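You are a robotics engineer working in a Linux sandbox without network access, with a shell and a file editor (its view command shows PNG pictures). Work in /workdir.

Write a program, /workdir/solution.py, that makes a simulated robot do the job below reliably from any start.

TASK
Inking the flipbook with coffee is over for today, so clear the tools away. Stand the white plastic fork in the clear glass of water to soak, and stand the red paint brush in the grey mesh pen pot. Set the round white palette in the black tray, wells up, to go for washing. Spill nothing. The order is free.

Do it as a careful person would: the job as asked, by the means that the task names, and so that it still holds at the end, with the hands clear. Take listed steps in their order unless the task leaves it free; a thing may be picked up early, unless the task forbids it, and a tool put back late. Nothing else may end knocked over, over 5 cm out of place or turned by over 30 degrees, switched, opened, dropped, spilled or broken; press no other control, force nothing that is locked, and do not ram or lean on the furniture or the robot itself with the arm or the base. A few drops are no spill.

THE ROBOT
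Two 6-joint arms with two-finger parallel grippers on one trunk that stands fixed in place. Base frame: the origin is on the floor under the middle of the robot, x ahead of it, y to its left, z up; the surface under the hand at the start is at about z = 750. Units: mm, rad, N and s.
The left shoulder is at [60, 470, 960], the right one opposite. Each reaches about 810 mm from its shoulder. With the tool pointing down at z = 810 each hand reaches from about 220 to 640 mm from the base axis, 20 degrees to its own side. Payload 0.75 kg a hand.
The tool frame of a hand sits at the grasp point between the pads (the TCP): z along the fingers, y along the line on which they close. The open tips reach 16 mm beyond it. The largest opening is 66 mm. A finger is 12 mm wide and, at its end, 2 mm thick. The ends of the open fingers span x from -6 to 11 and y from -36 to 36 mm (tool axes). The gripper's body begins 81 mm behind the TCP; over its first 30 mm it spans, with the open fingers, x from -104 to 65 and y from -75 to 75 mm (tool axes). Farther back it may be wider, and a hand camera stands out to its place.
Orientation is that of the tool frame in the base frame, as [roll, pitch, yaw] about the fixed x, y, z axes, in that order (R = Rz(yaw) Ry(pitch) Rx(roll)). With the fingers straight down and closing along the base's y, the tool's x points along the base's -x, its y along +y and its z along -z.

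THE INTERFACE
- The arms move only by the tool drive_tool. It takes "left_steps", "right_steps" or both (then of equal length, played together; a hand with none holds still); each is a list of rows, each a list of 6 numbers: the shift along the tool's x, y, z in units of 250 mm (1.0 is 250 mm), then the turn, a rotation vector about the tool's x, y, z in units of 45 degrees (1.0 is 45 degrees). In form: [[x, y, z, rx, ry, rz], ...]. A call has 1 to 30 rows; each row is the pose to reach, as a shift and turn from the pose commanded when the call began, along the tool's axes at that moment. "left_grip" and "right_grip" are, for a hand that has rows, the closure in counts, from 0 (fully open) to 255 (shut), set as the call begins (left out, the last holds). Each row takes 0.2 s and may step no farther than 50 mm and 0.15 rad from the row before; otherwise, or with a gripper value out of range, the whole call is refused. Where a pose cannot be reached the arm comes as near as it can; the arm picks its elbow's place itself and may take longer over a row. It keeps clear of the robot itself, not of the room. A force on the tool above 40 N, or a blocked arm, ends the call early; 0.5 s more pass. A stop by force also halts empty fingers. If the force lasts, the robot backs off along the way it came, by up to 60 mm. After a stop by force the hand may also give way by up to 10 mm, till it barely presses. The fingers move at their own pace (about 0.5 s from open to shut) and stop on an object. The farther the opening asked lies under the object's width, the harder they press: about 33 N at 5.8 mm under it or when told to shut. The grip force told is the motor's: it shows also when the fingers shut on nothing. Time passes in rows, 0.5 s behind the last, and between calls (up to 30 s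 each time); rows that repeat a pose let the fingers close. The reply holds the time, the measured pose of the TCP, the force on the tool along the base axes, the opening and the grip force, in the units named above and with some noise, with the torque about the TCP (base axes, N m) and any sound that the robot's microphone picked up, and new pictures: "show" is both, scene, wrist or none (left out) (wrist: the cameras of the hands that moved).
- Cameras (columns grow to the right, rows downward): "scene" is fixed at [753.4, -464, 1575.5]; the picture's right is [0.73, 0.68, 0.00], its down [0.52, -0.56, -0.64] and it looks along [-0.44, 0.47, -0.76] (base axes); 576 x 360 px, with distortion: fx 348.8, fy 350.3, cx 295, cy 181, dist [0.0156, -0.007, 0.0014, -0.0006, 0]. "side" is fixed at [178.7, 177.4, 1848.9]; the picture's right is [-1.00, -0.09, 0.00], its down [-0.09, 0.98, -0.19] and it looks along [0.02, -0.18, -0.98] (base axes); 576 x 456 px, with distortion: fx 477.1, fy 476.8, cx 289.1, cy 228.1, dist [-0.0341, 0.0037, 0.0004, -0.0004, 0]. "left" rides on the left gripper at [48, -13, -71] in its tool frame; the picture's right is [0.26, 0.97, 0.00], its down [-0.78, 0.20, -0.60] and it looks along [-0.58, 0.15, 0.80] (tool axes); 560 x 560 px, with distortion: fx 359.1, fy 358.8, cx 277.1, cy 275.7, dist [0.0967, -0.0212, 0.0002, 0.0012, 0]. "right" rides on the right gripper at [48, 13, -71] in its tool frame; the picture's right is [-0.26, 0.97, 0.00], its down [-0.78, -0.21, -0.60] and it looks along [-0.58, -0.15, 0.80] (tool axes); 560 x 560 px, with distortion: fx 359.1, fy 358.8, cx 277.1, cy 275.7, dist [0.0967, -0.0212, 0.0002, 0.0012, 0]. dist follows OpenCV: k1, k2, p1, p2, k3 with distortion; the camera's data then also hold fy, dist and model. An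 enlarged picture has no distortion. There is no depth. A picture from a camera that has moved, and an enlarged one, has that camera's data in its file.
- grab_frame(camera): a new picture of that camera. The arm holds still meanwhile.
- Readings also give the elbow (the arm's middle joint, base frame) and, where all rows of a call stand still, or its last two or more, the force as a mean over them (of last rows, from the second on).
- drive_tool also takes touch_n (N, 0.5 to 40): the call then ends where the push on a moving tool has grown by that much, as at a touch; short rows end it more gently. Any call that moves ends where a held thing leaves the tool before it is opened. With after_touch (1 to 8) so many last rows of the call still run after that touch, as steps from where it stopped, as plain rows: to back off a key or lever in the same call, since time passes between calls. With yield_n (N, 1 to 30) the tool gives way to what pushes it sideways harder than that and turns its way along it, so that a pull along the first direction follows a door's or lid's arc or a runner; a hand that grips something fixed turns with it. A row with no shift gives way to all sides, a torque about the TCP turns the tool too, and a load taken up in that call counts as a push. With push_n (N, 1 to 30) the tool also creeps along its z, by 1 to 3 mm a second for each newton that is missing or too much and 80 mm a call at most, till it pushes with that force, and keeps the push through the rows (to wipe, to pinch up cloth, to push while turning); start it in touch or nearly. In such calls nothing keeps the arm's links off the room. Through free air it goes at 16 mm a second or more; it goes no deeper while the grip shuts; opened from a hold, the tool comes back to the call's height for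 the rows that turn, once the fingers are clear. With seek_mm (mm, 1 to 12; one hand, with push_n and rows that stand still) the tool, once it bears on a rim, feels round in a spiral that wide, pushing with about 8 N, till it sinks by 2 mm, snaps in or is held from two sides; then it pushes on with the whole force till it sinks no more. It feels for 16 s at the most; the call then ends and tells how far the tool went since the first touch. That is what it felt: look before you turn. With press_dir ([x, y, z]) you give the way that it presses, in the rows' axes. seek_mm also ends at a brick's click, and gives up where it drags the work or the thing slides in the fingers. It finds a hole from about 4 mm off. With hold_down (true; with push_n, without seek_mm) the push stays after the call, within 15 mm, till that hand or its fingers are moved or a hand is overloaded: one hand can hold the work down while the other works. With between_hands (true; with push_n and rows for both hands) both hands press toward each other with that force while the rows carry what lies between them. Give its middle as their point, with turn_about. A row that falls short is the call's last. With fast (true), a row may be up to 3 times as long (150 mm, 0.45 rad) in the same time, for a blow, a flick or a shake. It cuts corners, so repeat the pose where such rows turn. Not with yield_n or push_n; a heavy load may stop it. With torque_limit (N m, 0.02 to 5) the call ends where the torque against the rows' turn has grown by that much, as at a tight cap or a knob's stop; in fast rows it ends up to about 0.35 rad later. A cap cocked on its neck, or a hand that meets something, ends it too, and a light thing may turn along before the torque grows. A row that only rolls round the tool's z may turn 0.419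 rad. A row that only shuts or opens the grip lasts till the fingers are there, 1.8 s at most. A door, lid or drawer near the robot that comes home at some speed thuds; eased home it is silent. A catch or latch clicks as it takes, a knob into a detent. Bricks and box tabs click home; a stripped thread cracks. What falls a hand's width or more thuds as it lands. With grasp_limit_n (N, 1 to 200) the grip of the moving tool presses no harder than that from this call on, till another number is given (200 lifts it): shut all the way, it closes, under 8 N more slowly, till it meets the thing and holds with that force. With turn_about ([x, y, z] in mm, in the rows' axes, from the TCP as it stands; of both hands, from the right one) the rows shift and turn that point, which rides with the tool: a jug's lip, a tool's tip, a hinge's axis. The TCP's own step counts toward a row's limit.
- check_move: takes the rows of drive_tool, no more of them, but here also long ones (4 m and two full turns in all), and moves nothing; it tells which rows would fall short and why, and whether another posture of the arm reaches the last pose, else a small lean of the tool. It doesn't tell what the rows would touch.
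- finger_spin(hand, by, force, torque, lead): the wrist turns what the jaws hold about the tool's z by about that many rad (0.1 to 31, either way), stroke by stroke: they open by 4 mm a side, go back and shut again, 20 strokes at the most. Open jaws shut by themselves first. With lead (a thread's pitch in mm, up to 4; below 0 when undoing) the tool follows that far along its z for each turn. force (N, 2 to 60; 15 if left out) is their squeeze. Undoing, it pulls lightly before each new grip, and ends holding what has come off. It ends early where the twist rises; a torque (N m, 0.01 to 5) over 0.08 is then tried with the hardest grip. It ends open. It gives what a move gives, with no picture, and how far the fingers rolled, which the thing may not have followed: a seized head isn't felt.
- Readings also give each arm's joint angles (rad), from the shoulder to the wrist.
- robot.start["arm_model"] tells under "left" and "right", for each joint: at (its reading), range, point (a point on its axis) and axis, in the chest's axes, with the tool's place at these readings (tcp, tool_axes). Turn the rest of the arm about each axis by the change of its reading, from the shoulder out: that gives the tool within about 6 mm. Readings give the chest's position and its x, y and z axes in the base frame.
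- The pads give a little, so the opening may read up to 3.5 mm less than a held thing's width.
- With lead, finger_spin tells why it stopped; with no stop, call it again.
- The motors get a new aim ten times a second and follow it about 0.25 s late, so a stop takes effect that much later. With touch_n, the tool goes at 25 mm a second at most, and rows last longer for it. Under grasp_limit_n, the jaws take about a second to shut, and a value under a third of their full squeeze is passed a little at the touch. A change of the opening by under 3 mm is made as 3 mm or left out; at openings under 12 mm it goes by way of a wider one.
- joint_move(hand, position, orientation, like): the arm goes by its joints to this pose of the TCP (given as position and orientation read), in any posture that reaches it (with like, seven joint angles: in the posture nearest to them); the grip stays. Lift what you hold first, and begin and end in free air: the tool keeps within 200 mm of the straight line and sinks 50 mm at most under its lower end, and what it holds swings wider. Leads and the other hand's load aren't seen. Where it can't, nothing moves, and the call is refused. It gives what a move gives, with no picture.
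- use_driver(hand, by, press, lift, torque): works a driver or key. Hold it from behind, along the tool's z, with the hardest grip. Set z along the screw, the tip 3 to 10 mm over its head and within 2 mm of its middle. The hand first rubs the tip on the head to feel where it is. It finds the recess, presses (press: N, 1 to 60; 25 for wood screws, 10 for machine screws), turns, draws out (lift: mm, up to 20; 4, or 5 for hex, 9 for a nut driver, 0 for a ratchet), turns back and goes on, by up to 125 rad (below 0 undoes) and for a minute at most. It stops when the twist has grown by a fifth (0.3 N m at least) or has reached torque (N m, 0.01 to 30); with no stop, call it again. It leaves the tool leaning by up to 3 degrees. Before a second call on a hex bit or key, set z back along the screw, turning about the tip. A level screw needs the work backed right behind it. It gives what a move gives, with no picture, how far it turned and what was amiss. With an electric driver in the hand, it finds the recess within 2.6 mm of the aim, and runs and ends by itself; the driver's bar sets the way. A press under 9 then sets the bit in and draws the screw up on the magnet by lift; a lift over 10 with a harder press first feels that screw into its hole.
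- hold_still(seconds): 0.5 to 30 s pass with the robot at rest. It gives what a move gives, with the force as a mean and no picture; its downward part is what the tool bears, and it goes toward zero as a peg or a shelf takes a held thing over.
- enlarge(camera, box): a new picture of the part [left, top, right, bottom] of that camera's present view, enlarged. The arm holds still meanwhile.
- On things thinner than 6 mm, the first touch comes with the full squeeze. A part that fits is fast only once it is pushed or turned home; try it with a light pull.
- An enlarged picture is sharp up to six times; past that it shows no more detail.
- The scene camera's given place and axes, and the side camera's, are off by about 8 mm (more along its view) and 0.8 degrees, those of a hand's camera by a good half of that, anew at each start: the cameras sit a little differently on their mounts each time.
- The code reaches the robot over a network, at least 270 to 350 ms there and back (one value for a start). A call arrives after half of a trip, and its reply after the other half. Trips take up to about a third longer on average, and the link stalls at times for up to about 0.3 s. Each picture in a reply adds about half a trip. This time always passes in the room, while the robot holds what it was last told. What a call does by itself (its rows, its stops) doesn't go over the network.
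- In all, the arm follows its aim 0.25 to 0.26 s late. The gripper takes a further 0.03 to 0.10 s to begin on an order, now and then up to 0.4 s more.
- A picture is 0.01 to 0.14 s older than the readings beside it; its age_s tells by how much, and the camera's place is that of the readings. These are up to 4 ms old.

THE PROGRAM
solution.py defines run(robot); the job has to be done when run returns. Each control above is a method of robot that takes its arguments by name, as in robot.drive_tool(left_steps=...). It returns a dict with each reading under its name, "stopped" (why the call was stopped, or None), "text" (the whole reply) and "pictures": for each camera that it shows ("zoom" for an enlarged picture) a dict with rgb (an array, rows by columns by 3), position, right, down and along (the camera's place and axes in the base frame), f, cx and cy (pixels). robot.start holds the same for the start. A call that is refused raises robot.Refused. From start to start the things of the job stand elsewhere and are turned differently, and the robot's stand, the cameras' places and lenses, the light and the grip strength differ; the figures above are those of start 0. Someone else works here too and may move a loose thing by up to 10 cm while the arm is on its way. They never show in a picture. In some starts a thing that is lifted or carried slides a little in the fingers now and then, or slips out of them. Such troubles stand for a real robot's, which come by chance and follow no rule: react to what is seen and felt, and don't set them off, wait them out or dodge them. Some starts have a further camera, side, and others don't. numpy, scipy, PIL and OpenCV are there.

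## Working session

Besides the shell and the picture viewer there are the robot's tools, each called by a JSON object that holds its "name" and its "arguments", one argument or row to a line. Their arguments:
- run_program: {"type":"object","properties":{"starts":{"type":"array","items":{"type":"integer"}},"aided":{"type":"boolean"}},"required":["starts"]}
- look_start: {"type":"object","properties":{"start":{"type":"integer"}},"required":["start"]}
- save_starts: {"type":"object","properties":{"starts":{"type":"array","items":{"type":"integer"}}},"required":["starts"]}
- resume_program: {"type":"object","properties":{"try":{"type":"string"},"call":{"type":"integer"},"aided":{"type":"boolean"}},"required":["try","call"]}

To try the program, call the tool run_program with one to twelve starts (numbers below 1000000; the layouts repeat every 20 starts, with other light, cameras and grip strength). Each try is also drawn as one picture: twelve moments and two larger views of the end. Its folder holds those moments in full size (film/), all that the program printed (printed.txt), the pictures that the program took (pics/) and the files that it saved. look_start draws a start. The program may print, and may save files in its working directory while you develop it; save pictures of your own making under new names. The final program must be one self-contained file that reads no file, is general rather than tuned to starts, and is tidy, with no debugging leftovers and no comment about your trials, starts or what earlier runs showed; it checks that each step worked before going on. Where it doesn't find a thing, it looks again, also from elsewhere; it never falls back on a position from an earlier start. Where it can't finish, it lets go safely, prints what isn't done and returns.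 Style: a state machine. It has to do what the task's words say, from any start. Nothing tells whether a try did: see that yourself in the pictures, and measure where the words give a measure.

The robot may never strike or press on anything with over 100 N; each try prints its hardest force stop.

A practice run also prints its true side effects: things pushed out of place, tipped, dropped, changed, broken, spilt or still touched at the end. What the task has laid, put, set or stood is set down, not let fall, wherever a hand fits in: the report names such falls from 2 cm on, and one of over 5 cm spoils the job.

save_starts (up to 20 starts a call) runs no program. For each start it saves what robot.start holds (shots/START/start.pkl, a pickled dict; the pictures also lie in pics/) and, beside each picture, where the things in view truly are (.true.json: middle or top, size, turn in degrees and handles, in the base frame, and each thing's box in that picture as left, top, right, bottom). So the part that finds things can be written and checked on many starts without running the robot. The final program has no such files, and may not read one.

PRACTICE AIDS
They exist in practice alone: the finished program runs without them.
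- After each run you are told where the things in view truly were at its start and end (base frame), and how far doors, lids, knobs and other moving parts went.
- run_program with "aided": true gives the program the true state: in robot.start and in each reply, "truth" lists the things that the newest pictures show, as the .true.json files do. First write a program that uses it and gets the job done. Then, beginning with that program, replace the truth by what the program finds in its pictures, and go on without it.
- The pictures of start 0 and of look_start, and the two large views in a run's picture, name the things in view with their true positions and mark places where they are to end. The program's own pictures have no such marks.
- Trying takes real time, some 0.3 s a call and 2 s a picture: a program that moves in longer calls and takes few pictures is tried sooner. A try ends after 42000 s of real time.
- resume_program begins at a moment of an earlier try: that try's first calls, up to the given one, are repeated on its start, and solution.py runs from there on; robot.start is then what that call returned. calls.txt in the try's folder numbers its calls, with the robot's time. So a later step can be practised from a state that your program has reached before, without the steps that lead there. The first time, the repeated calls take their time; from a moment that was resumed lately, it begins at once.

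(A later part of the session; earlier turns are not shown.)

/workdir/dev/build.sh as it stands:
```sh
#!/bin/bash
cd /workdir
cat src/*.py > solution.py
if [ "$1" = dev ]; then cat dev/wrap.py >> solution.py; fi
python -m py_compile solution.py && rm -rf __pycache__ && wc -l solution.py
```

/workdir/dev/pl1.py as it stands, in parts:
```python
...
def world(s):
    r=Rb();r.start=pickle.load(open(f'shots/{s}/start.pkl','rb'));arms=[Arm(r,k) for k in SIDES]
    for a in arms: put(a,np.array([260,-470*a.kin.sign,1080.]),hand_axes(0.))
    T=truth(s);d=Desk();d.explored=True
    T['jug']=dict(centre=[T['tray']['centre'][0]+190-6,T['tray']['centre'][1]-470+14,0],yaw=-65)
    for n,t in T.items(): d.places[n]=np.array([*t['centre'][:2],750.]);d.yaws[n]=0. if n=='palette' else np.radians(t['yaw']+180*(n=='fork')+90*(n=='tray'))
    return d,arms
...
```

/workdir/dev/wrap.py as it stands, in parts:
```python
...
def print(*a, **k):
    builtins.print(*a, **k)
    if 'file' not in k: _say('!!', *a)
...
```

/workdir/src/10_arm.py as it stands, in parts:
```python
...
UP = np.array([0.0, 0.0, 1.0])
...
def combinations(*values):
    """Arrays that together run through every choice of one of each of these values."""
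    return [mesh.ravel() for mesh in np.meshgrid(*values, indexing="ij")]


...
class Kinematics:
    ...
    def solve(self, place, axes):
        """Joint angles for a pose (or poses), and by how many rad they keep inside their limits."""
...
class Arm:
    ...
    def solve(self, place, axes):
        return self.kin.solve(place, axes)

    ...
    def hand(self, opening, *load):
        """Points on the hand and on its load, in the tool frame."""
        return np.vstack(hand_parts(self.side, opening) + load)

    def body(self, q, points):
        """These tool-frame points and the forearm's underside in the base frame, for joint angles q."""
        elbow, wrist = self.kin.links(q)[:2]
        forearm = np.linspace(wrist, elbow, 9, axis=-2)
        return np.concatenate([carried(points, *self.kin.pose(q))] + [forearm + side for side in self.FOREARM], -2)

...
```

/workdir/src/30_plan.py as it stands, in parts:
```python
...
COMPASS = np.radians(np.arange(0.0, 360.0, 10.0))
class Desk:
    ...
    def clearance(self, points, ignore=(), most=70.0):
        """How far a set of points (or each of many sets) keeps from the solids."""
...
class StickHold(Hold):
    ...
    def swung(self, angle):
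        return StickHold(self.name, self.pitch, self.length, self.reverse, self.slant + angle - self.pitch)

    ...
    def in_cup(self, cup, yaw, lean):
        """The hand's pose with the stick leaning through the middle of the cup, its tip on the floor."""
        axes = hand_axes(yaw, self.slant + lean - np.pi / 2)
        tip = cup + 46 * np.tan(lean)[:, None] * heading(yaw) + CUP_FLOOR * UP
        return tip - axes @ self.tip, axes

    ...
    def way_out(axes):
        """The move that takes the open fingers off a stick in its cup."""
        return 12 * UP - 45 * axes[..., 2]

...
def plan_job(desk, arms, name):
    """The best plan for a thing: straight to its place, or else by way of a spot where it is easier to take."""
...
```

```bash
cd /workdir && cat src/40_eyes.py; cat dev/sl1.py; cat dev/lg.sh; cat dev/ed.py
```

```text
# ---------------------------------------------------------------- finding the things

class Eyes:
    """Takes the pictures and keeps the desk up to date. `sure` names what a hand's camera has seen from near by."""

    def __init__(self, robot, arms, desk):
        self.robot, self.arms, self.desk = robot, arms, desk
        self.errors = {camera: {} for camera in ("scene", "side") if camera in robot.start["pictures"]}
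        self.reports = {camera: {} for camera in self.errors}
        self.scene = View.of(robot.start["pictures"]["scene"])
        self.shapes = dict(SHAPES)
        self.sure, self.lost = set(), set()
        self.unseen = np.ones(len(SPOTS))
        self.mounts = {arm: View.of(robot.start["pictures"][arm.side]).seen_from(arm) for arm in arms}

    def lose(self, name):
        """Note that a thing may have fallen or rolled to anywhere."""
        self.sure.discard(name)
        self.lost.add(name)
        self.unseen[:] = 1.0
        if name == "fork":
            self.shapes[name] = FALLEN_FORK

    def in_hand(self, arm):
        """A new view from a hand, in its tool frame."""
        view, mount = View.of(self.robot.grab_frame(camera=arm.side)["pictures"][arm.side]), self.mounts[arm]
        return View(view.rgb, view.seen, view.lens, mount.position, mount.axes)

    def set_mount(self, arm):
        """Correct the place of a hand's camera by the fingers in its picture. Returns whether they showed clearly."""
        shift, match = fit_mount(self.in_hand(arm), arm.width)
        if match > 0.5:
            self.mounts[arm] = self.mounts[arm].moved(shift)
        return match > 0.5

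    def window(self, arm, opening):
        """The hand's camera in the tool frame, with the fingers and their load masked."""
        view = self.mounts[arm].moved()
        for finger in hand_parts(arm.side, opening)[:2]:
            view.hide(finger, 2.0)
        for points in arm.load:
            view.hide(points, 12.0)
        return view

    def sight(self, arm):
        """The line of sight short of the fingertips, in the tool frame, with the most free view around it."""
        view = self.window(arm, arm.width if arm.load else WIDE_OPEN)
        room = cv2.distanceTransform(np.pad(view.seen, 1), cv2.DIST_L2, 5)[:int(0.36 * len(view.seen))]
        row, column = np.unravel_index(room.argmax(), room.shape)
        return view.position, unit(view.axes @ np.linalg.solve(view.lens, [column, row, 1.0]))

    def wrist(self, arm):
        """A new view of the room from a hand."""
        view = self.in_hand(arm).moved(arm.place, arm.axes)
        view.seen &= self.window(arm, arm.width).seen
        return view

    def fixed(self, low=AREA[0], high=AREA[1]):
        """Enlarged views of a part of the table from the cameras in the room, with the arms masked."""
        corners = np.column_stack(combinations((low[0], high[0]), (low[1], high[1]), (TABLE, TABLE + 100)))
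        views = {}
        for camera in self.errors:
            whole = View.of(self.robot.start["pictures"][camera])
            size = np.array(whole.seen.shape[::-1])
            pixels = np.clip(whole.pixels(corners), 0, size)
            first, span = pixels.min(0), np.ptp(pixels, axis=0)
            if span.min() < 20:
                continue
            pixel = np.linalg.norm(corners.mean(0) - whole.position) / whole.lens[0, 0]
            counts = np.clip(np.ceil(0.84 * pixel * span / size), 1, 2).astype(int)
            tile = span * np.where(counts > 1, 0.56, 1.0)
            starts = [first + (span - tile) * step for step in np.ndindex(*counts)]
            views[camera] = View.joined([self.enlarged(camera, start, start + tile) for start in starts])
            self.mask(views[camera], self.arms)
        return views

    @staticmethod
    def mask(view, arms):
        for arm in arms:
            elbow, wrist = arm.kin.links(arm.q)[:2]
            view.hide(np.array([arm.kin.shoulder, elbow]), 65.0)
            view.hide(np.array([elbow, wrist]), 55.0)
            for part in hand_parts(arm.side, arm.width) + arm.load:
                view.hide(carried(part, arm.place, arm.axes), 15.0)

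    def enlarged(self, camera, first, last):
        return self.robot.enlarge(camera=camera, box=[int(edge) for edge in (*first, *last)])["pictures"]["zoom"]

    def error(self, camera, name):
        """By how much a camera in the room misplaces a thing."""
        known = self.errors.get(camera)
        return known.get(name, np.mean(list(known.values()), axis=0)) if known else np.zeros(3)

    def tolerance(self, camera, name):
        """By how much a camera may still misplace a thing that is far from it."""
        return 20.0 if camera in SIDES else 10.0 if name in self.errors[camera] else 45.0

    def prepared(self, camera, view, name):
        """A view set right for one thing, with the solid things in its way masked."""
        view = view.moved(-self.error(camera, name))
        for other in ("pot", "jug") + ("palette",) * (name in POSTS):
            if other != name and other in self.desk.places:
                radius, height = POSTS[other]
                base = self.desk.places[other] + radius * heading(COMPASS)
                view.hide(np.vstack([base, base + height * UP]), 0.0)
        return view

    def crowded(self, name, spot):
        """Whether a thing at this spot would stand inside another."""
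        return name in POSTS and any(
            np.linalg.norm(self.desk.places[other][:2] - spot) < POSTS[name][0] + POSTS[other][0] - 30
            for other in set(POSTS) & set(self.desk.places) - {name})

    def judge(self, name, views, spot, reach):
        """How much the views speak for a thing being near a spot, and the best match in each."""
        shape = self.shapes[name]
        sights = {camera: sight for camera, view in views.items() if (sight := shape.fit(view, spot, reach))}
        worth = sum(max(shape.worth(sight), -0.1) * (2 if camera in SIDES else 1) for camera, sight in sights.items())
        return worth if any(map(shape.clear, sights.values())) else min(worth, 0.0), sights

    def find(self, name, views):
        """The matches for a thing in the views: where it was, or else where it may have got to."""
        shape, old = self.shapes[name], self.desk.places.get(name)
        needed, area = 0.0, AREA
        if old is not None:
            worth, sights = self.judge(name, views, old[:2], 80.0 if name == "brush" else 35.0)
            if worth > 0:
                return sights
            if any(sight.share > 0.75 and self.near(camera, views[camera], old) for camera, sight in sights.items()):
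                self.sure.discard(name)
                self.lost.add(name)
            if name not in self.lost:
                needed, area = 0.25, np.clip(old[:2] + [[-130], [130]], *AREA + [[-30], [30]])
        spots = [np.array([sight.x, sight.y]) for view in views.values() for sight in shape.search(view, *area)
                 if sight.match > 0.85 * shape.least * max(sight.share, 0.7)]
        reach = 20.0 if all(self.errors.values()) else 40.0
        verdicts = [self.judge(name, views, spot, reach) for spot in spots if not self.crowded(name, spot)]
        worth, sights = max(verdicts, key=lambda verdict: verdict[0], default=(0.0, {}))
        return sights if worth > needed else {}

    def locate(self, name, views):
        """Bring a thing's place up to date. Returns whether a hand's camera saw it well."""
        views = {camera: self.prepared(camera, view, name) for camera, view in views.items()}
        sights = {camera: sight for camera, sight in self.find(name, views).items() if self.shapes[name].clear(sight)}
        places = {camera: np.array([sight.x, sight.y, TABLE]) for camera, sight in sights.items()}
        for camera in set(places) & set(self.reports):
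            self.reports[camera][name] = places[camera] + self.error(camera, name)
        near = [camera for camera, sight in sights.items()
                if self.near(camera, views[camera], places[camera]) and (name not in STICKS or sight.share > 0.9)]
        old = self.desk.places.get(name)
        rough = [camera for camera in sights if camera not in SIDES or old is None or name in self.lost]
        stayed = old is not None and any(np.linalg.norm(place - old) < self.tolerance(camera, name)
                                         for camera, place in places.items())
        if not near and (stayed or not rough):
            return False
        best = max(near or rough, key=sights.get)
        self.desk.places[name], self.desk.yaws[name] = places[best], sights[best].yaw
        self.sure.discard(name)
        if near:
            self.sure.add(name)
            self.lost.discard(name)
            for camera, reports in self.reports.items():
                error = reports.pop(name, np.inf) - places[best]
                if np.linalg.norm(error) < 60.0:
                    self.errors[camera][name] = error
        return bool(near)

    @staticmethod
    def near(camera, view, place):
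        """Whether a view is a hand's, and close and steep enough to place a thing within about a centimetre."""
        return camera in SIDES and np.sum((view.position - place) ** 2) / (view.position[2] - TABLE) < 620.0

    def update(self, views, names):
        """Locate these things. Returns those that a hand's camera saw well."""
        around = SPOTS[:, None] + 45 * heading(COMPASS[::6]) + np.arange(6)[:, None] % 2 * 90 * UP
        for view in views.values():
            steep = unit(view.position - SPOTS)[:, 2] > 0.5
            self.unseen[steep & np.isfinite(view.sample(view.seen, around)).all(1)] *= 0.3
        return {name for name in names if self.locate(name, views)}

    def hiding_place(self, name):
        """The next patch of table to search: one that was little seen, and near where the thing was."""
        last = self.desk.places.get(name, SPOTS.mean(0))
        patches = np.linalg.norm(SPOTS[:, None] - SPOTS, axis=-1) < 90.0
        best = (patches @ (self.unseen * np.exp(-np.linalg.norm(SPOTS - last, axis=1) / 250))).argmax()
        self.unseen[patches[best]] *= 0.4
        return SPOTS[best]

    def find_paper(self, views):
        """Note the light patches on the table that are none of the known things."""
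        light = np.fmin.reduce([view.sample(whites(view.rgb), SPOTS) for view in views.values()])
        self.desk.paper = SPOTS[(light > np.nanmedian(light) + 1.0) & (self.desk.clearance(SPOTS[:, None]) > 30.0)]

    def unmoved(self, name, reach):
        """Whether the cameras in the room leave a thing where it is thought to be."""
        place = self.desk.places[name][:2]
        self.locate(name, self.fixed(place - reach, place + reach))
        return name in self.sure

    def pinpoint(self, name, view, reach):
        """Line a thing up from just above it, a stick only across its length. Returns whether it is within reach."""
        shape, place, yaw = self.shapes[name], self.desk.places[name], self.desk.yaws[name]
        sight = shape.fit(view, place[:2], reach + 2, (-3.0, 0.0, 3.0, 6.0), yaw if name in STICKS else None)
        if not sight or not shape.clear(sight, 0.22):
            return False
        shift = np.array([sight.x, sight.y, TABLE]) - place
        if np.linalg.norm(shift) > reach:
            return False
        if name in STICKS:
            shift -= shift @ heading(sight.yaw) * heading(sight.yaw)
        self.desk.places[name], self.desk.yaws[name] = place + shift, sight.yaw
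        return True

    def backdrop(self, arm):
        """The scene camera's view with the other arm masked, and how much glare there is, or was, around each pixel."""
        view = View.of(self.robot.grab_frame(camera="scene")["pictures"]["scene"])
        self.mask(view, [other for other in self.arms if other is not arm])
        light = whites(np.maximum(view.rgb, self.scene.rgb)).astype(np.float32)
        glare = np.clip(light - np.nanmedian(view.sample(light, SPOTS)) - 0.3, 0, 1)
        return view, cv2.GaussianBlur(cv2.dilate(glare, np.ones((7, 7))), (0, 0), 3.0)

    def swing(self, arm, hold):
        """By how much the scene camera shows a stick to have swung between the pads; None if it does not show it."""
        angles, across, along = combinations(np.radians(np.arange(-21.0, 81.0, 1.5)), np.arange(-24.0, 25.0, 2.0),
                                             np.arange(-18.0, 19.0, 9.0))
        pad, ways = carried(hold.pad, arm.place, arm.axes), hold.pointing(hold.slant + angles) @ arm.axes.T
        pads = pad + across[:, None] * unit(np.cross(ways, pad - self.scene.position)) + along[:, None] * ways
        starts, ends = pads + 16.0 * ways, pads + (hold.length - 12.0) * ways
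        pixels = self.scene.pixels(np.vstack([starts, ends]))
        box = np.clip([pixels.min(0) - 10, pixels.max(0) + 10], 0, self.scene.seen.shape[::-1])
        view = View.of(self.enlarged("scene", *box)).moved(-self.error("scene", HOMES[hold.name]))
        scores = streak(hold.name, view, starts, ends, (-2.0, 0.0, 2.0))
        best = scores > scores.max() - 0.05
        return angles[best].mean() if scores.max() > 0.8 and np.ptp(angles[best]) < 0.4 else None

    def standing(self, name, view):
        """Foot and top of a stick that this view shows in its cup, from the middle of the cup's base; or None."""
        cup, (first, last) = self.desk.places[HOMES[name]], STREAKS[name].stretch
        lean, bend, low, high = combinations(np.radians(np.arange(0, 360, 4)), np.radians(np.arange(-60, 61, 10)),
                                             (20.0, 27.0, 34.0), (29.0, 35.0, 41.0))
        feet = CUP_FLOOR * UP - low[:, None] * heading(lean + bend)
        ways = unit(POSTS[HOMES[name]][1] * UP + high[:, None] * heading(lean) - feet)
        scores = streak(name, view, cup + feet + first * ways, cup + feet + last * ways)
        best = scores.argmax()
        return (feet[best], feet[best] + 2 * STICKS[name].half * ways[best]) if scores[best] > 0.62 else None
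from lib import *
import pl1
for s in range(20):
    d,arms=pl1.world(s); line='%2d'%s
    for n in ('fork','brush'):
        p=pl1.plan_job(d,arms,n)
        if p.relay: line+=' | relay'; continue
        old=d.places.pop(n); line+=' | %s p%.0f '%(n,np.degrees(p.hold.pitch))+' '.join('%.1f'%p.hold.swung(np.radians(a)).drop(d,p.arm)[0] for a in (-10,0,15,30,45,60)); d.places[n]=old
    print(line)
#!/bin/bash
# usage: lg.sh RUN [pattern]
for d in /workdir/runs/$1*; do echo "== $(basename $d)"; grep -E "${2:-swing|errors|unmoved|pin |touch|shut w|inhand (carry|stand|set|lay|rel)|TRUTH|GRASP|END|!!|STOP}" $d/log.txt | grep -v "is in the" | sed -e 's/ #[0-9]* */ /' -e 's/true-model//' -e 's/array//g' -e 's/  */ /g' -e 's/relay False//' -e 's/age 0//' -e 's/; the commanded pose is now the measured one//' | cut -c1-${3:-130}; done
def sub(path, pairs):
    s=open(path).read()
    for a,b in pairs:
        assert s.count(a)==1,(path,a,s.count(a))
        s=s.replace(a,b)
    open(path,'w').write(s)
def between(path,a,b,new):
    s=open(path).read();i=s.index(a);j=s.index(b,i) if b else len(s)
    open(path,'w').write(s[:i]+new+s[j:])
```

```bash
cd /workdir && cat dev/pl1.py | head -60; cat dev/lib.py; cd dev && time python sl1.py
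```

```text
from lib import *
g=load('10_','15_','20_','30_'); globals().update(g)
np.set_printoptions(precision=0,suppress=True,linewidth=200)
class Rb: pass
def world(s):
    r=Rb();r.start=pickle.load(open(f'shots/{s}/start.pkl','rb'));arms=[Arm(r,k) for k in SIDES]
    for a in arms: put(a,np.array([260,-470*a.kin.sign,1080.]),hand_axes(0.))
    T=truth(s);d=Desk();d.explored=True
    T['jug']=dict(centre=[T['tray']['centre'][0]+190-6,T['tray']['centre'][1]-470+14,0],yaw=-65)
    for n,t in T.items(): d.places[n]=np.array([*t['centre'][:2],750.]);d.yaws[n]=0. if n=='palette' else np.radians(t['yaw']+180*(n=='fork')+90*(n=='tray'))
    return d,arms
def put(a,p,R): a.read_pose=(p,R);a.q=a.solve(p,R)[0]
def yaw_of(R): return np.arctan2(-R[0,1],R[1,1])
def play(d,arms):
    todo=['palette','fork','brush'];line=''
    for k in range(6):
        if not todo: break
        plans={n:plan_job(d,arms,n) for n in todo}
        n=min(todo,key=lambda n:plans[n].cost-1.5*(n=='palette'));p=plans[n];h=p.hold
        if h is None: line+=' | FAIL %s'%todo;break
        pl,ax=h.at_thing(d,p.twist);put(p.arm,pl,ax);cl=d.clearance(p.arm.body(p.arm.q,p.arm.hand(h.opening)),[n])
        c,(p2,a2)=set_aside(d,p.arm,h,*onward_costs(d,arms,n,d.places[n]),p.arm.q) if p.relay else h.drop(d,p.arm,p.arm.q)
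        if n=='fork' and not p.relay: line+=' | loose%.1f'%h.drop(d,p.arm,p.arm.q,True)[0]
        if n!='palette' and not p.relay: line+=' | lean%.0f'%np.degrees(np.arccos(-(a2@h.way)[2]))
        if n!='palette' and p.twist: line+=' | TW%.0f'%np.degrees(p.twist)
        old=d.places.pop(n)
        up,ac,dn=route(d,p.arm,p2+(125 if n!='palette' and not p.relay else 15)*UP,a2,n=='palette')
        P=np.vstack([up,ac,dn]);room=np.minimum(P-p.arm.kin.low,p.arm.kin.high-P).min()
        line+=' | %s%s %.1f %s p%.0f cl%.0f y%.0f>%.0f z%.0f'%(n[0],'R'*p.relay,p.cost,p.arm.side[0],np.degrees(h.pitch),cl,np.degrees(yaw_of(ax)),np.degrees(yaw_of(a2)),p.arm.kin.pose(ac)[0][:,2].max())
        if n!='palette' and h.length!=STICKS[n].grips[0]: line+=' L%.0f'%h.length
        if room<0 or np.abs(np.diff(P,axis=0)).max()>.3: line+=' !room%.2f j%.2f'%(room,np.abs(np.diff(P,axis=0)).max())
        mid=carried(h.points,p2,a2).mean(0)*[1,1,0]+750*UP
        if p.relay:
            d.places[n]=mid;line+=' to%s'%mid[:2]
            if n!='palette': d.yaws[n]=yaw_of(a2)-h.reverse
        else:
            todo.remove(n)
            if n=='palette': d.places[n]=mid
            else: d.standing[n]=h.at_rest(yaw_of(a2))
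    return line
if __name__=='__main__':
  for s in range(20):
    d,arms=world(s);t=time.time()
    print('%2d'%s,play(d,arms),'%.1fs'%(time.time()-t))
import sys,pickle,glob,json,time
import numpy as np
G={}
def load(*names):
    src=''.join(open(f).read() for f in sorted(glob.glob('/workdir/src/*.py')) if not names or any(n in f for n in names))
    exec(compile(src,'solution','exec'),G); return G
NAMES={'fork':'stained plastic fork','glass':'rinsing glass','palette':'paint palette','tray':'card tray','brush':'paint brush','pot':'pen pot','jug':'small coffee jug'}
def truth(s):
    th={}
    for k in (s%20,s%20+20):
        for f in glob.glob(f'/workdir/shots/{k}/pics/*.true.json'):
            for t in json.load(open(f))['things']:
                if 'centre' in t: th[t['name']]=t
    return {k:th.get(n) for k,n in NAMES.items()}Traceback (most recent call last):
  File "/workdir/dev/sl1.py", line 4, in <module>
    d,arms=pl1.world(s); line='%2d'%s
           ~~~~~~~~~^^^
  File "/workdir/dev/pl1.py", line 6, in world
    r=Rb();r.start=pickle.load(open(f'shots/{s}/start.pkl','rb'));arms=[Arm(r,k) for k in SIDES]
                               ~~~~^^^^^^^^^^^^^^^^^^^^^^^^^^^^^
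FileNotFoundError: [Errno 2] No such file or directory: 'shots/0/start.pkl'

real	0m0.578s
user	0m0.611s
sys	0m0.055s
```

```bash
cd /workdir && cat dev/wrap.py
```

```text
# ================================================================ DEV WRAPPER
import pickle, time, traceback, functools, sys, builtins
np.set_printoptions(precision=1, suppress=True, linewidth=200)
_NAMES = {'stained plastic fork': 'fork', 'rinsing glass': 'glass', 'paint palette': 'palette', 'card tray': 'tray', 'paint brush': 'brush', 'pen pot': 'pot', 'small coffee jug': 'jug'}
_D = dict(truth={}, t=0.0, n=0, events=[], last=None, job=None)
_NOSIDE = False
_FAKE = 25
_LOG = open('log.txt', 'w')
def _say(*a):
    print('%6.1f #%d' % (_D['t'], _D['n']), *a, file=_LOG, flush=True)
def print(*a, **k):
    builtins.print(*a, **k)
    if 'file' not in k: _say('!!', *a)
def _truth(reply):
    for t in reply.get('truth') or []:
        n = _NAMES.get(t['name'])
        if n and 'centre' in t:
            o = _D['truth'].get(n); j = _D['job']
            held = j and j.plan and j.plan.arm and j.plan.arm.load and j.plan.hold.name == n
            if o and not held and np.linalg.norm(np.subtract(o['centre'], t['centre'])) > 6:
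                _say('   TRUTH', n, o['centre'], '@%.0f' % o['t'], '->', t['centre'], 'yaw', t['yaw'], 'tilt', t['tilt'])
            _D['truth'][n] = dict(t, t=_D['t'])
class _Robot:
    def __init__(s, robot): s._r = robot; s.start = robot.start; s.Refused = robot.Refused; _truth(robot.start)
    def __getattr__(s, k):
        def call(**kw):
            r = getattr(s._r, k)(**kw); _D['n'] += 1; _D['t'] = r.get('time', _D['t']); _D['last'] = r; _truth(r)
            _D['pics'] = _D.get('pics', 0) + len(r.get('pictures') or ())
            if k == 'drive_tool':
                side = 'left' if 'left_steps' in kw else 'right'; _D['F'] = np.array(r[side + '_ft_force'])
                if r['stopped'] or r.get('sound'): _say('   STOP', r['stopped'], r.get('sound'), r[side + '_position'], _D['F'], 'w', r[side + '_width'])
            return r
        return call
def _err(name, desk):
    t = _D['truth'].get(name)
    if not t or name not in desk.places: return name + '?'
    e = desk.places[name][:2] - t['centre'][:2]
    y = '/%.0f' % ((np.degrees(desk.yaws[name]) - t['yaw'] - 180 * (name == 'fork') + 180) % 360 - 180) if name in STICKS else ''
    return '%s(%.0f,%.0f%s)' % (name[:3], e[0], e[1], y)
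def _pack(v):
    return (np.clip(v.rgb, 0, 255).astype(np.uint8), v.seen.copy(), v.lens, v.position, v.axes)
def _event(kind, **k):
    j = _D['job']
    _D['events'].append(dict(kind=kind, t=_D['t'], n=_D['n'], truth=dict(_D['truth']), places=dict(j.desk.places), yaws=dict(j.desk.yaws), **k))
def _wrap(cls, name):
    def deco(f):
        old = getattr(cls, name)
        setattr(cls, name, functools.wraps(old)(lambda *a, **k: f(old, *a, **k)))
    return deco
for _n in [n for n in vars(Job) if n in 'survey calibrate choose search approach grasp gauge find_cup carry_stick stand carry_palette lay_aside set_down check review recover finish'.split()]:
    @_wrap(Job, _n)
    def _(old, j):
        n = old.__name__; p = j.plan; x = ''
        if n == 'search': x = j.unsure()[0]
        if n in ('approach', 'grasp'): x = '%s %s cost %.1f pitch %.0f twist %.0f relay %s L%s' % (p.hold.name, p.arm.side, p.cost, np.degrees(p.hold.pitch), np.degrees(p.twist), p.relay, getattr(p.hold, 'length', ''))
        if n in ('stand', 'set_down', 'carry_stick', 'carry_palette', 'lay_aside'): x = 'w %.1f' % p.arm.width; _inhand(j, n)
        if n != 'choose': _say(n.upper(), x)
        try: return old(j)
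        except Trouble: raise
        except Exception: _say('!! BUG', traceback.format_exc()[-900:]); raise
def _inhand(j, tag):
    a, h = j.plan.arm, j.plan.hold
    if not _D['aided']: return
    t = _D['truth'].get(h.name)
    if tag == 'stand' and abs(a.width - 11) > 2 and h.name == 'fork': v = j.eyes.in_hand(a); _event('inhand', tag=tag, name=h.name, side=a.side, view=_pack(v), points=h.points, q=a.q, place=a.place, axes=a.axes, pitch=h.pitch, length=getattr(h, 'length', 0), width=a.width)
    P = carried(h.points, a.place, a.axes); d = unit(P[0] - P[-1])
    _say('   inhand', tag, h.name, 'true-model', (t['centre'] - P.mean(0)), 'tilt', t['tilt'], 'model %.0f' % np.degrees(np.arcsin(abs(d[2]))) if h.name in STICKS else '', 'yaw', t['yaw'], 'age %.0f' % (_D['t'] - t['t']))
@_wrap(Eyes, 'update')
def _(old, e, views, names):
    _event('update', arms={a.side: (a.place, a.axes, a.q, bool(a.load)) for a in e.arms}, lost=set(e.lost), views={c: _pack(v) for c, v in views.items()}, names=list(names), sure=set(e.sure), errors={c: dict(v) for c, v in e.errors.items()}, reports={c: dict(v) for c, v in e.reports.items()}, standing=dict(e.desk.standing))
    before = dict(e.desk.places); t = time.process_time(); r = old(e, views, names)
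    _say('   see', '+'.join(c[:2] for c in views), ' '.join(_err(n, e.desk) + '*' * (n in r) for n in e.desk.places if before.get(n) is not e.desk.places[n]), 'unsure', ','.join(n[:3] for n in SHAPES if n not in e.sure), 'cpu %.1f' % (time.process_time() - t))
    return r
@_wrap(Eyes, 'wrist')
def _(old, e, arm):
    _D['view'] = old(e, arm); return _D['view']
@_wrap(Eyes, 'pinpoint')
def _(old, e, name, view, reach):
    b = e.desk.places[name]; y = e.desk.yaws[name]; r = old(e, name, view, reach)
    _event('pinpoint', name=name, view=_pack(view), before=b, yaw=y, ok=r)
    _say('   pin', r, (e.desk.places[name] - b)[:2], _err(name, e.desk)); return r
@_wrap(Eyes, 'standing')
def _(old, e, name, view):
    r = old(e, name, view); _event('standing', name=name, view=_pack(view), ok=r)
    t = _D['truth'].get(name); _say('   standing', name, None if r is None else (e.desk.places[HOMES[name]] + (r[0] + r[1]) / 2), t and (t['centre'], t['tilt'])); return r
@_wrap(Arm, 'touch_down')
def _(old, a, place, axes, *k):
    r = old(a, place, axes, *k); _say('   touch dz', r if r is None else round(r, 1), 'xy', (a.place - place)[:2], 'F', _D['F']); return r
@_wrap(Arm, 'grip')
def _(old, a, opening):
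    if a.load and _D['job'].plan.hold.name in STICKS: _inhand(_D['job'], 'release')
    old(a, opening)
    if opening == 0: _say('   shut w', a.width); _inhand(_D['job'], 'shut')
@_wrap(Eyes, 'unmoved')
def _(old, e, name, reach):
    b = e.desk.places[name]; e.reports_before = {c: v.get(name) for c, v in e.reports.items()}
    r = old(e, name, reach)
    _say('   unmoved', name, r, _err(name, e.desk), [(c, (v[name] - e.error(c, name) - b)[:2]) for c, v in e.reports.items() if v.get(name) is not e.reports_before[c]]); return r
@_wrap(Eyes, 'swing')
def _(old, e, arm, hold):
    t0 = time.process_time(); r = old(e, arm, hold); t = _D['truth'].get(hold.name)
    _event('swing', name=hold.name, picture=_D['last']['pictures']['zoom'], place=arm.place, axes=arm.axes, hold=(hold.name, hold.pitch, hold.length, hold.reverse, hold.slant - hold.pitch), ok=r, error=e.error('scene', HOMES[hold.name]))
    _say('   swing', hold.name, r if r is None else round(np.degrees(r)), 'true', t and t['tilt'] - 72, 'slant %.0f' % np.degrees(hold.slant), 'at', arm.place, 'w', arm.width, 'cpu %.1f' % (time.process_time() - t0)); return r
if _FAKE:
    @_wrap(Job, 'gauge')
    def _(old, j):
        if j.plan.hold.slant == j.plan.hold.pitch and _D.get('faked') is not j.origin:
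            _D['faked'] = j.origin; j.plan = j.plan._replace(hold=j.plan.hold.swung(np.radians(-_FAKE)))
        return old(j)
    @_wrap(Eyes, 'unmoved')
    def _(old, e, name, reach):
        r = old(e, name, reach); k = _D['cnt' + name] = _D.get('cnt' + name, 0) + 1
        if (name, k) in (('glass', 2), ('pot', 1)): e.sure.discard(name); return False
        return r
_fm = fit_mount
def fit_mount(view, opening):
    r = _fm(view, opening); _say('   mount', r[0], '%.2f' % r[1]); return r
_fit = fit_errors
def fit_errors(sights, middle):
    _event('calib', sights=[(s[0].side, s[1], _pack(s[2]), s[3]) for s in sights]); r = _fit(sights, middle)
    _say('   errors', [(e[3:6] * 2).round(1).tolist() for e in r[0]], 'max %.1f' % np.abs(np.delete(r[0], [3, 4, 5], 1)).max(), 'misfit %.1f' % r[2], [len(s[3]) for s in sights], r[1] - _D['truth']['palette']['centre'][:2] if 'palette' in _D['truth'] else r[1]); return r
def run(robot):
    _D['aided'] = 'truth' in robot.start
    r = _Robot(robot)
    if _NOSIDE: r.start = dict(robot.start, pictures={k: v for k, v in robot.start['pictures'].items() if k != 'side'})
    _D['job'] = j = Job(r)
    try: j.run()
    except Exception: print(traceback.format_exc()[-900:])
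    _say('END', 'pics', _D['pics'], 'cpu %.0f' % time.process_time())
    pickle.dump(_D['events'], open('events.pkl', 'wb'))
```

```bash
cd /workdir && time python dev/sl1.py
cat > dev/sl2.py <<'EOF'
from lib import *
import pl1
from pl1 import *
for s in (0,3,6,11):
    d,arms=pl1.world(s)
    p=pl1.plan_job(d,arms,'fork'); d.places.pop('fork'); arm=p.arm
    print(s, arm.side, 'glass', d.places['glass'], 'dist', np.linalg.norm((d.places['glass']-arm.kin.shoulder)[:2]))
    for a in (0,30,45):
        h=p.hold.swung(np.radians(a))
        yaws, leans = combinations(COMPASS, np.radians([18, 25]))
        places, axes = h.in_cup(d.places['glass'], yaws, leans)
        out=[]
        for shift in (0*UP,60*UP,125*UP,h.way_out(axes)):
            q,room=arm.solve(places+shift,axes)
            cl=d.clearance(arm.body(q,arm.hand(h.opening)),['fork'])
            out.append('%d/%d'%((room>0).sum(),((room>0)&(cl>4)).sum()))
        print('  ',a,np.degrees(h.slant).round(),out)
EOF
python dev/sl2.py
```

```text
 0 | fork p20 0.4 0.3 0.3 inf inf 1.0 | brush p12 0.5 0.4 0.4 0.3 0.3 0.2
 1 | fork p4 0.4 0.1 0.1 0.1 0.1 0.1 | brush p12 0.4 0.3 0.2 0.2 0.2 0.1
 2 | fork p4 2.0 0.4 0.2 0.2 0.2 0.2 | brush p20 0.4 0.3 0.3 0.3 0.2 0.2
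 3 | fork p12 0.5 0.4 0.4 inf inf inf | brush p4 1.5 0.4 0.4 0.4 0.3 0.3
 4 | fork p20 0.3 0.2 0.2 0.2 0.2 0.2 | brush p20 0.2 0.2 0.2 0.1 0.1 0.1
 5 | fork p4 1.7 0.5 0.3 0.3 0.2 0.2 | brush p4 1.5 0.4 0.4 0.4 0.3 0.3
 6 | fork p36 0.3 0.3 inf inf 1.2 0.4 | brush p4 1.8 0.6 0.4 0.4 0.4 0.3
 7 | fork p36 0.1 0.1 0.1 0.1 0.2 0.2 | brush p20 0.5 0.4 0.4 0.3 0.3 0.3
 8 | fork p12 1.1 0.4 0.3 0.2 0.2 0.2 | brush p20 0.4 0.4 0.3 0.3 0.2 0.2
 9 | fork p12 1.2 0.5 0.2 0.2 0.3 0.4 | brush p4 1.5 0.4 0.4 0.4 0.3 0.3
10 | relay | brush p20 0.2 0.2 0.2 0.1 0.1 0.1
11 | fork p4 1.3 0.5 0.4 0.5 0.7 inf | brush p28 0.3 0.3 0.3 0.2 0.2 0.3
12 | fork p20 0.3 0.3 0.2 0.2 0.2 0.2 | brush p12 0.6 0.4 0.4 0.3 0.3 0.2
13 | fork p12 1.5 0.6 0.3 0.3 inf inf | brush p4 1.5 0.5 0.4 0.4 0.4 0.3
14 | fork p12 0.2 0.2 0.1 0.1 0.1 0.1 | brush p20 0.5 0.2 0.2 0.1 0.1 0.1
15 | fork p4 1.4 0.6 0.2 0.2 0.2 0.2 | brush p12 0.5 0.4 0.4 0.3 0.3 0.2
16 | fork p20 0.7 0.4 0.3 1.0 inf 0.9 | brush p4 1.6 0.6 0.4 0.4 0.3 0.3
17 | fork p20 0.3 0.3 0.2 0.2 0.2 0.2 | brush p20 0.4 0.4 0.3 0.3 0.2 0.2
18 | relay | brush p4 1.5 0.4 0.4 0.4 0.3 0.3
19 | fork p20 0.4 0.2 0.3 inf inf 1.0 | brush p12 0.5 0.4 0.4 0.3 0.3 0.2
0 right glass [343.  46. 750.] dist 588.5108325256214
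   0 20.0 ['25/25', '26/26', '25/25', '26/26']
   30 50.0 ['18/18', '9/9', '0/0', '15/15']
   45 65.0 ['7/7', '0/0', '0/0', '0/0']
3 right glass [420.  62. 750.] dist 642.3581555487561
   0 12.0 ['18/18', '18/18', '18/18', '20/20']
   30 42.0 ['5/5', '2/2', '0/0', '6/6']
   45 57.0 ['0/0', '0/0', '0/0', '0/0']
6 right glass [234. 107. 750.] dist 602.6649151891953
   0 36.0 ['23/23', '18/18', '10/10', '22/22']
   30 66.0 ['0/0', '0/0', '0/0', '0/0']
   45 81.0 ['20/20', '10/10', '5/5', '16/16']
11 left glass [258. -65. 750.] dist 570.4291454685674
   0 4.0 ['26/13', '28/28', '27/27', '26/26']
   30 34.0 ['32/32', '30/30', '25/25', '32/32']
   45 49.0 ['30/30', '20/20', '6/6', '24/24']
real	0m7.107s
user	0m7.057s
sys	0m0.232s
```

```bash
cd /workdir && sed -i 's/^_FAKE = 25/_FAKE = 0/' dev/wrap.py && dev/build.sh dev
```

```text
1773 solution.py
```

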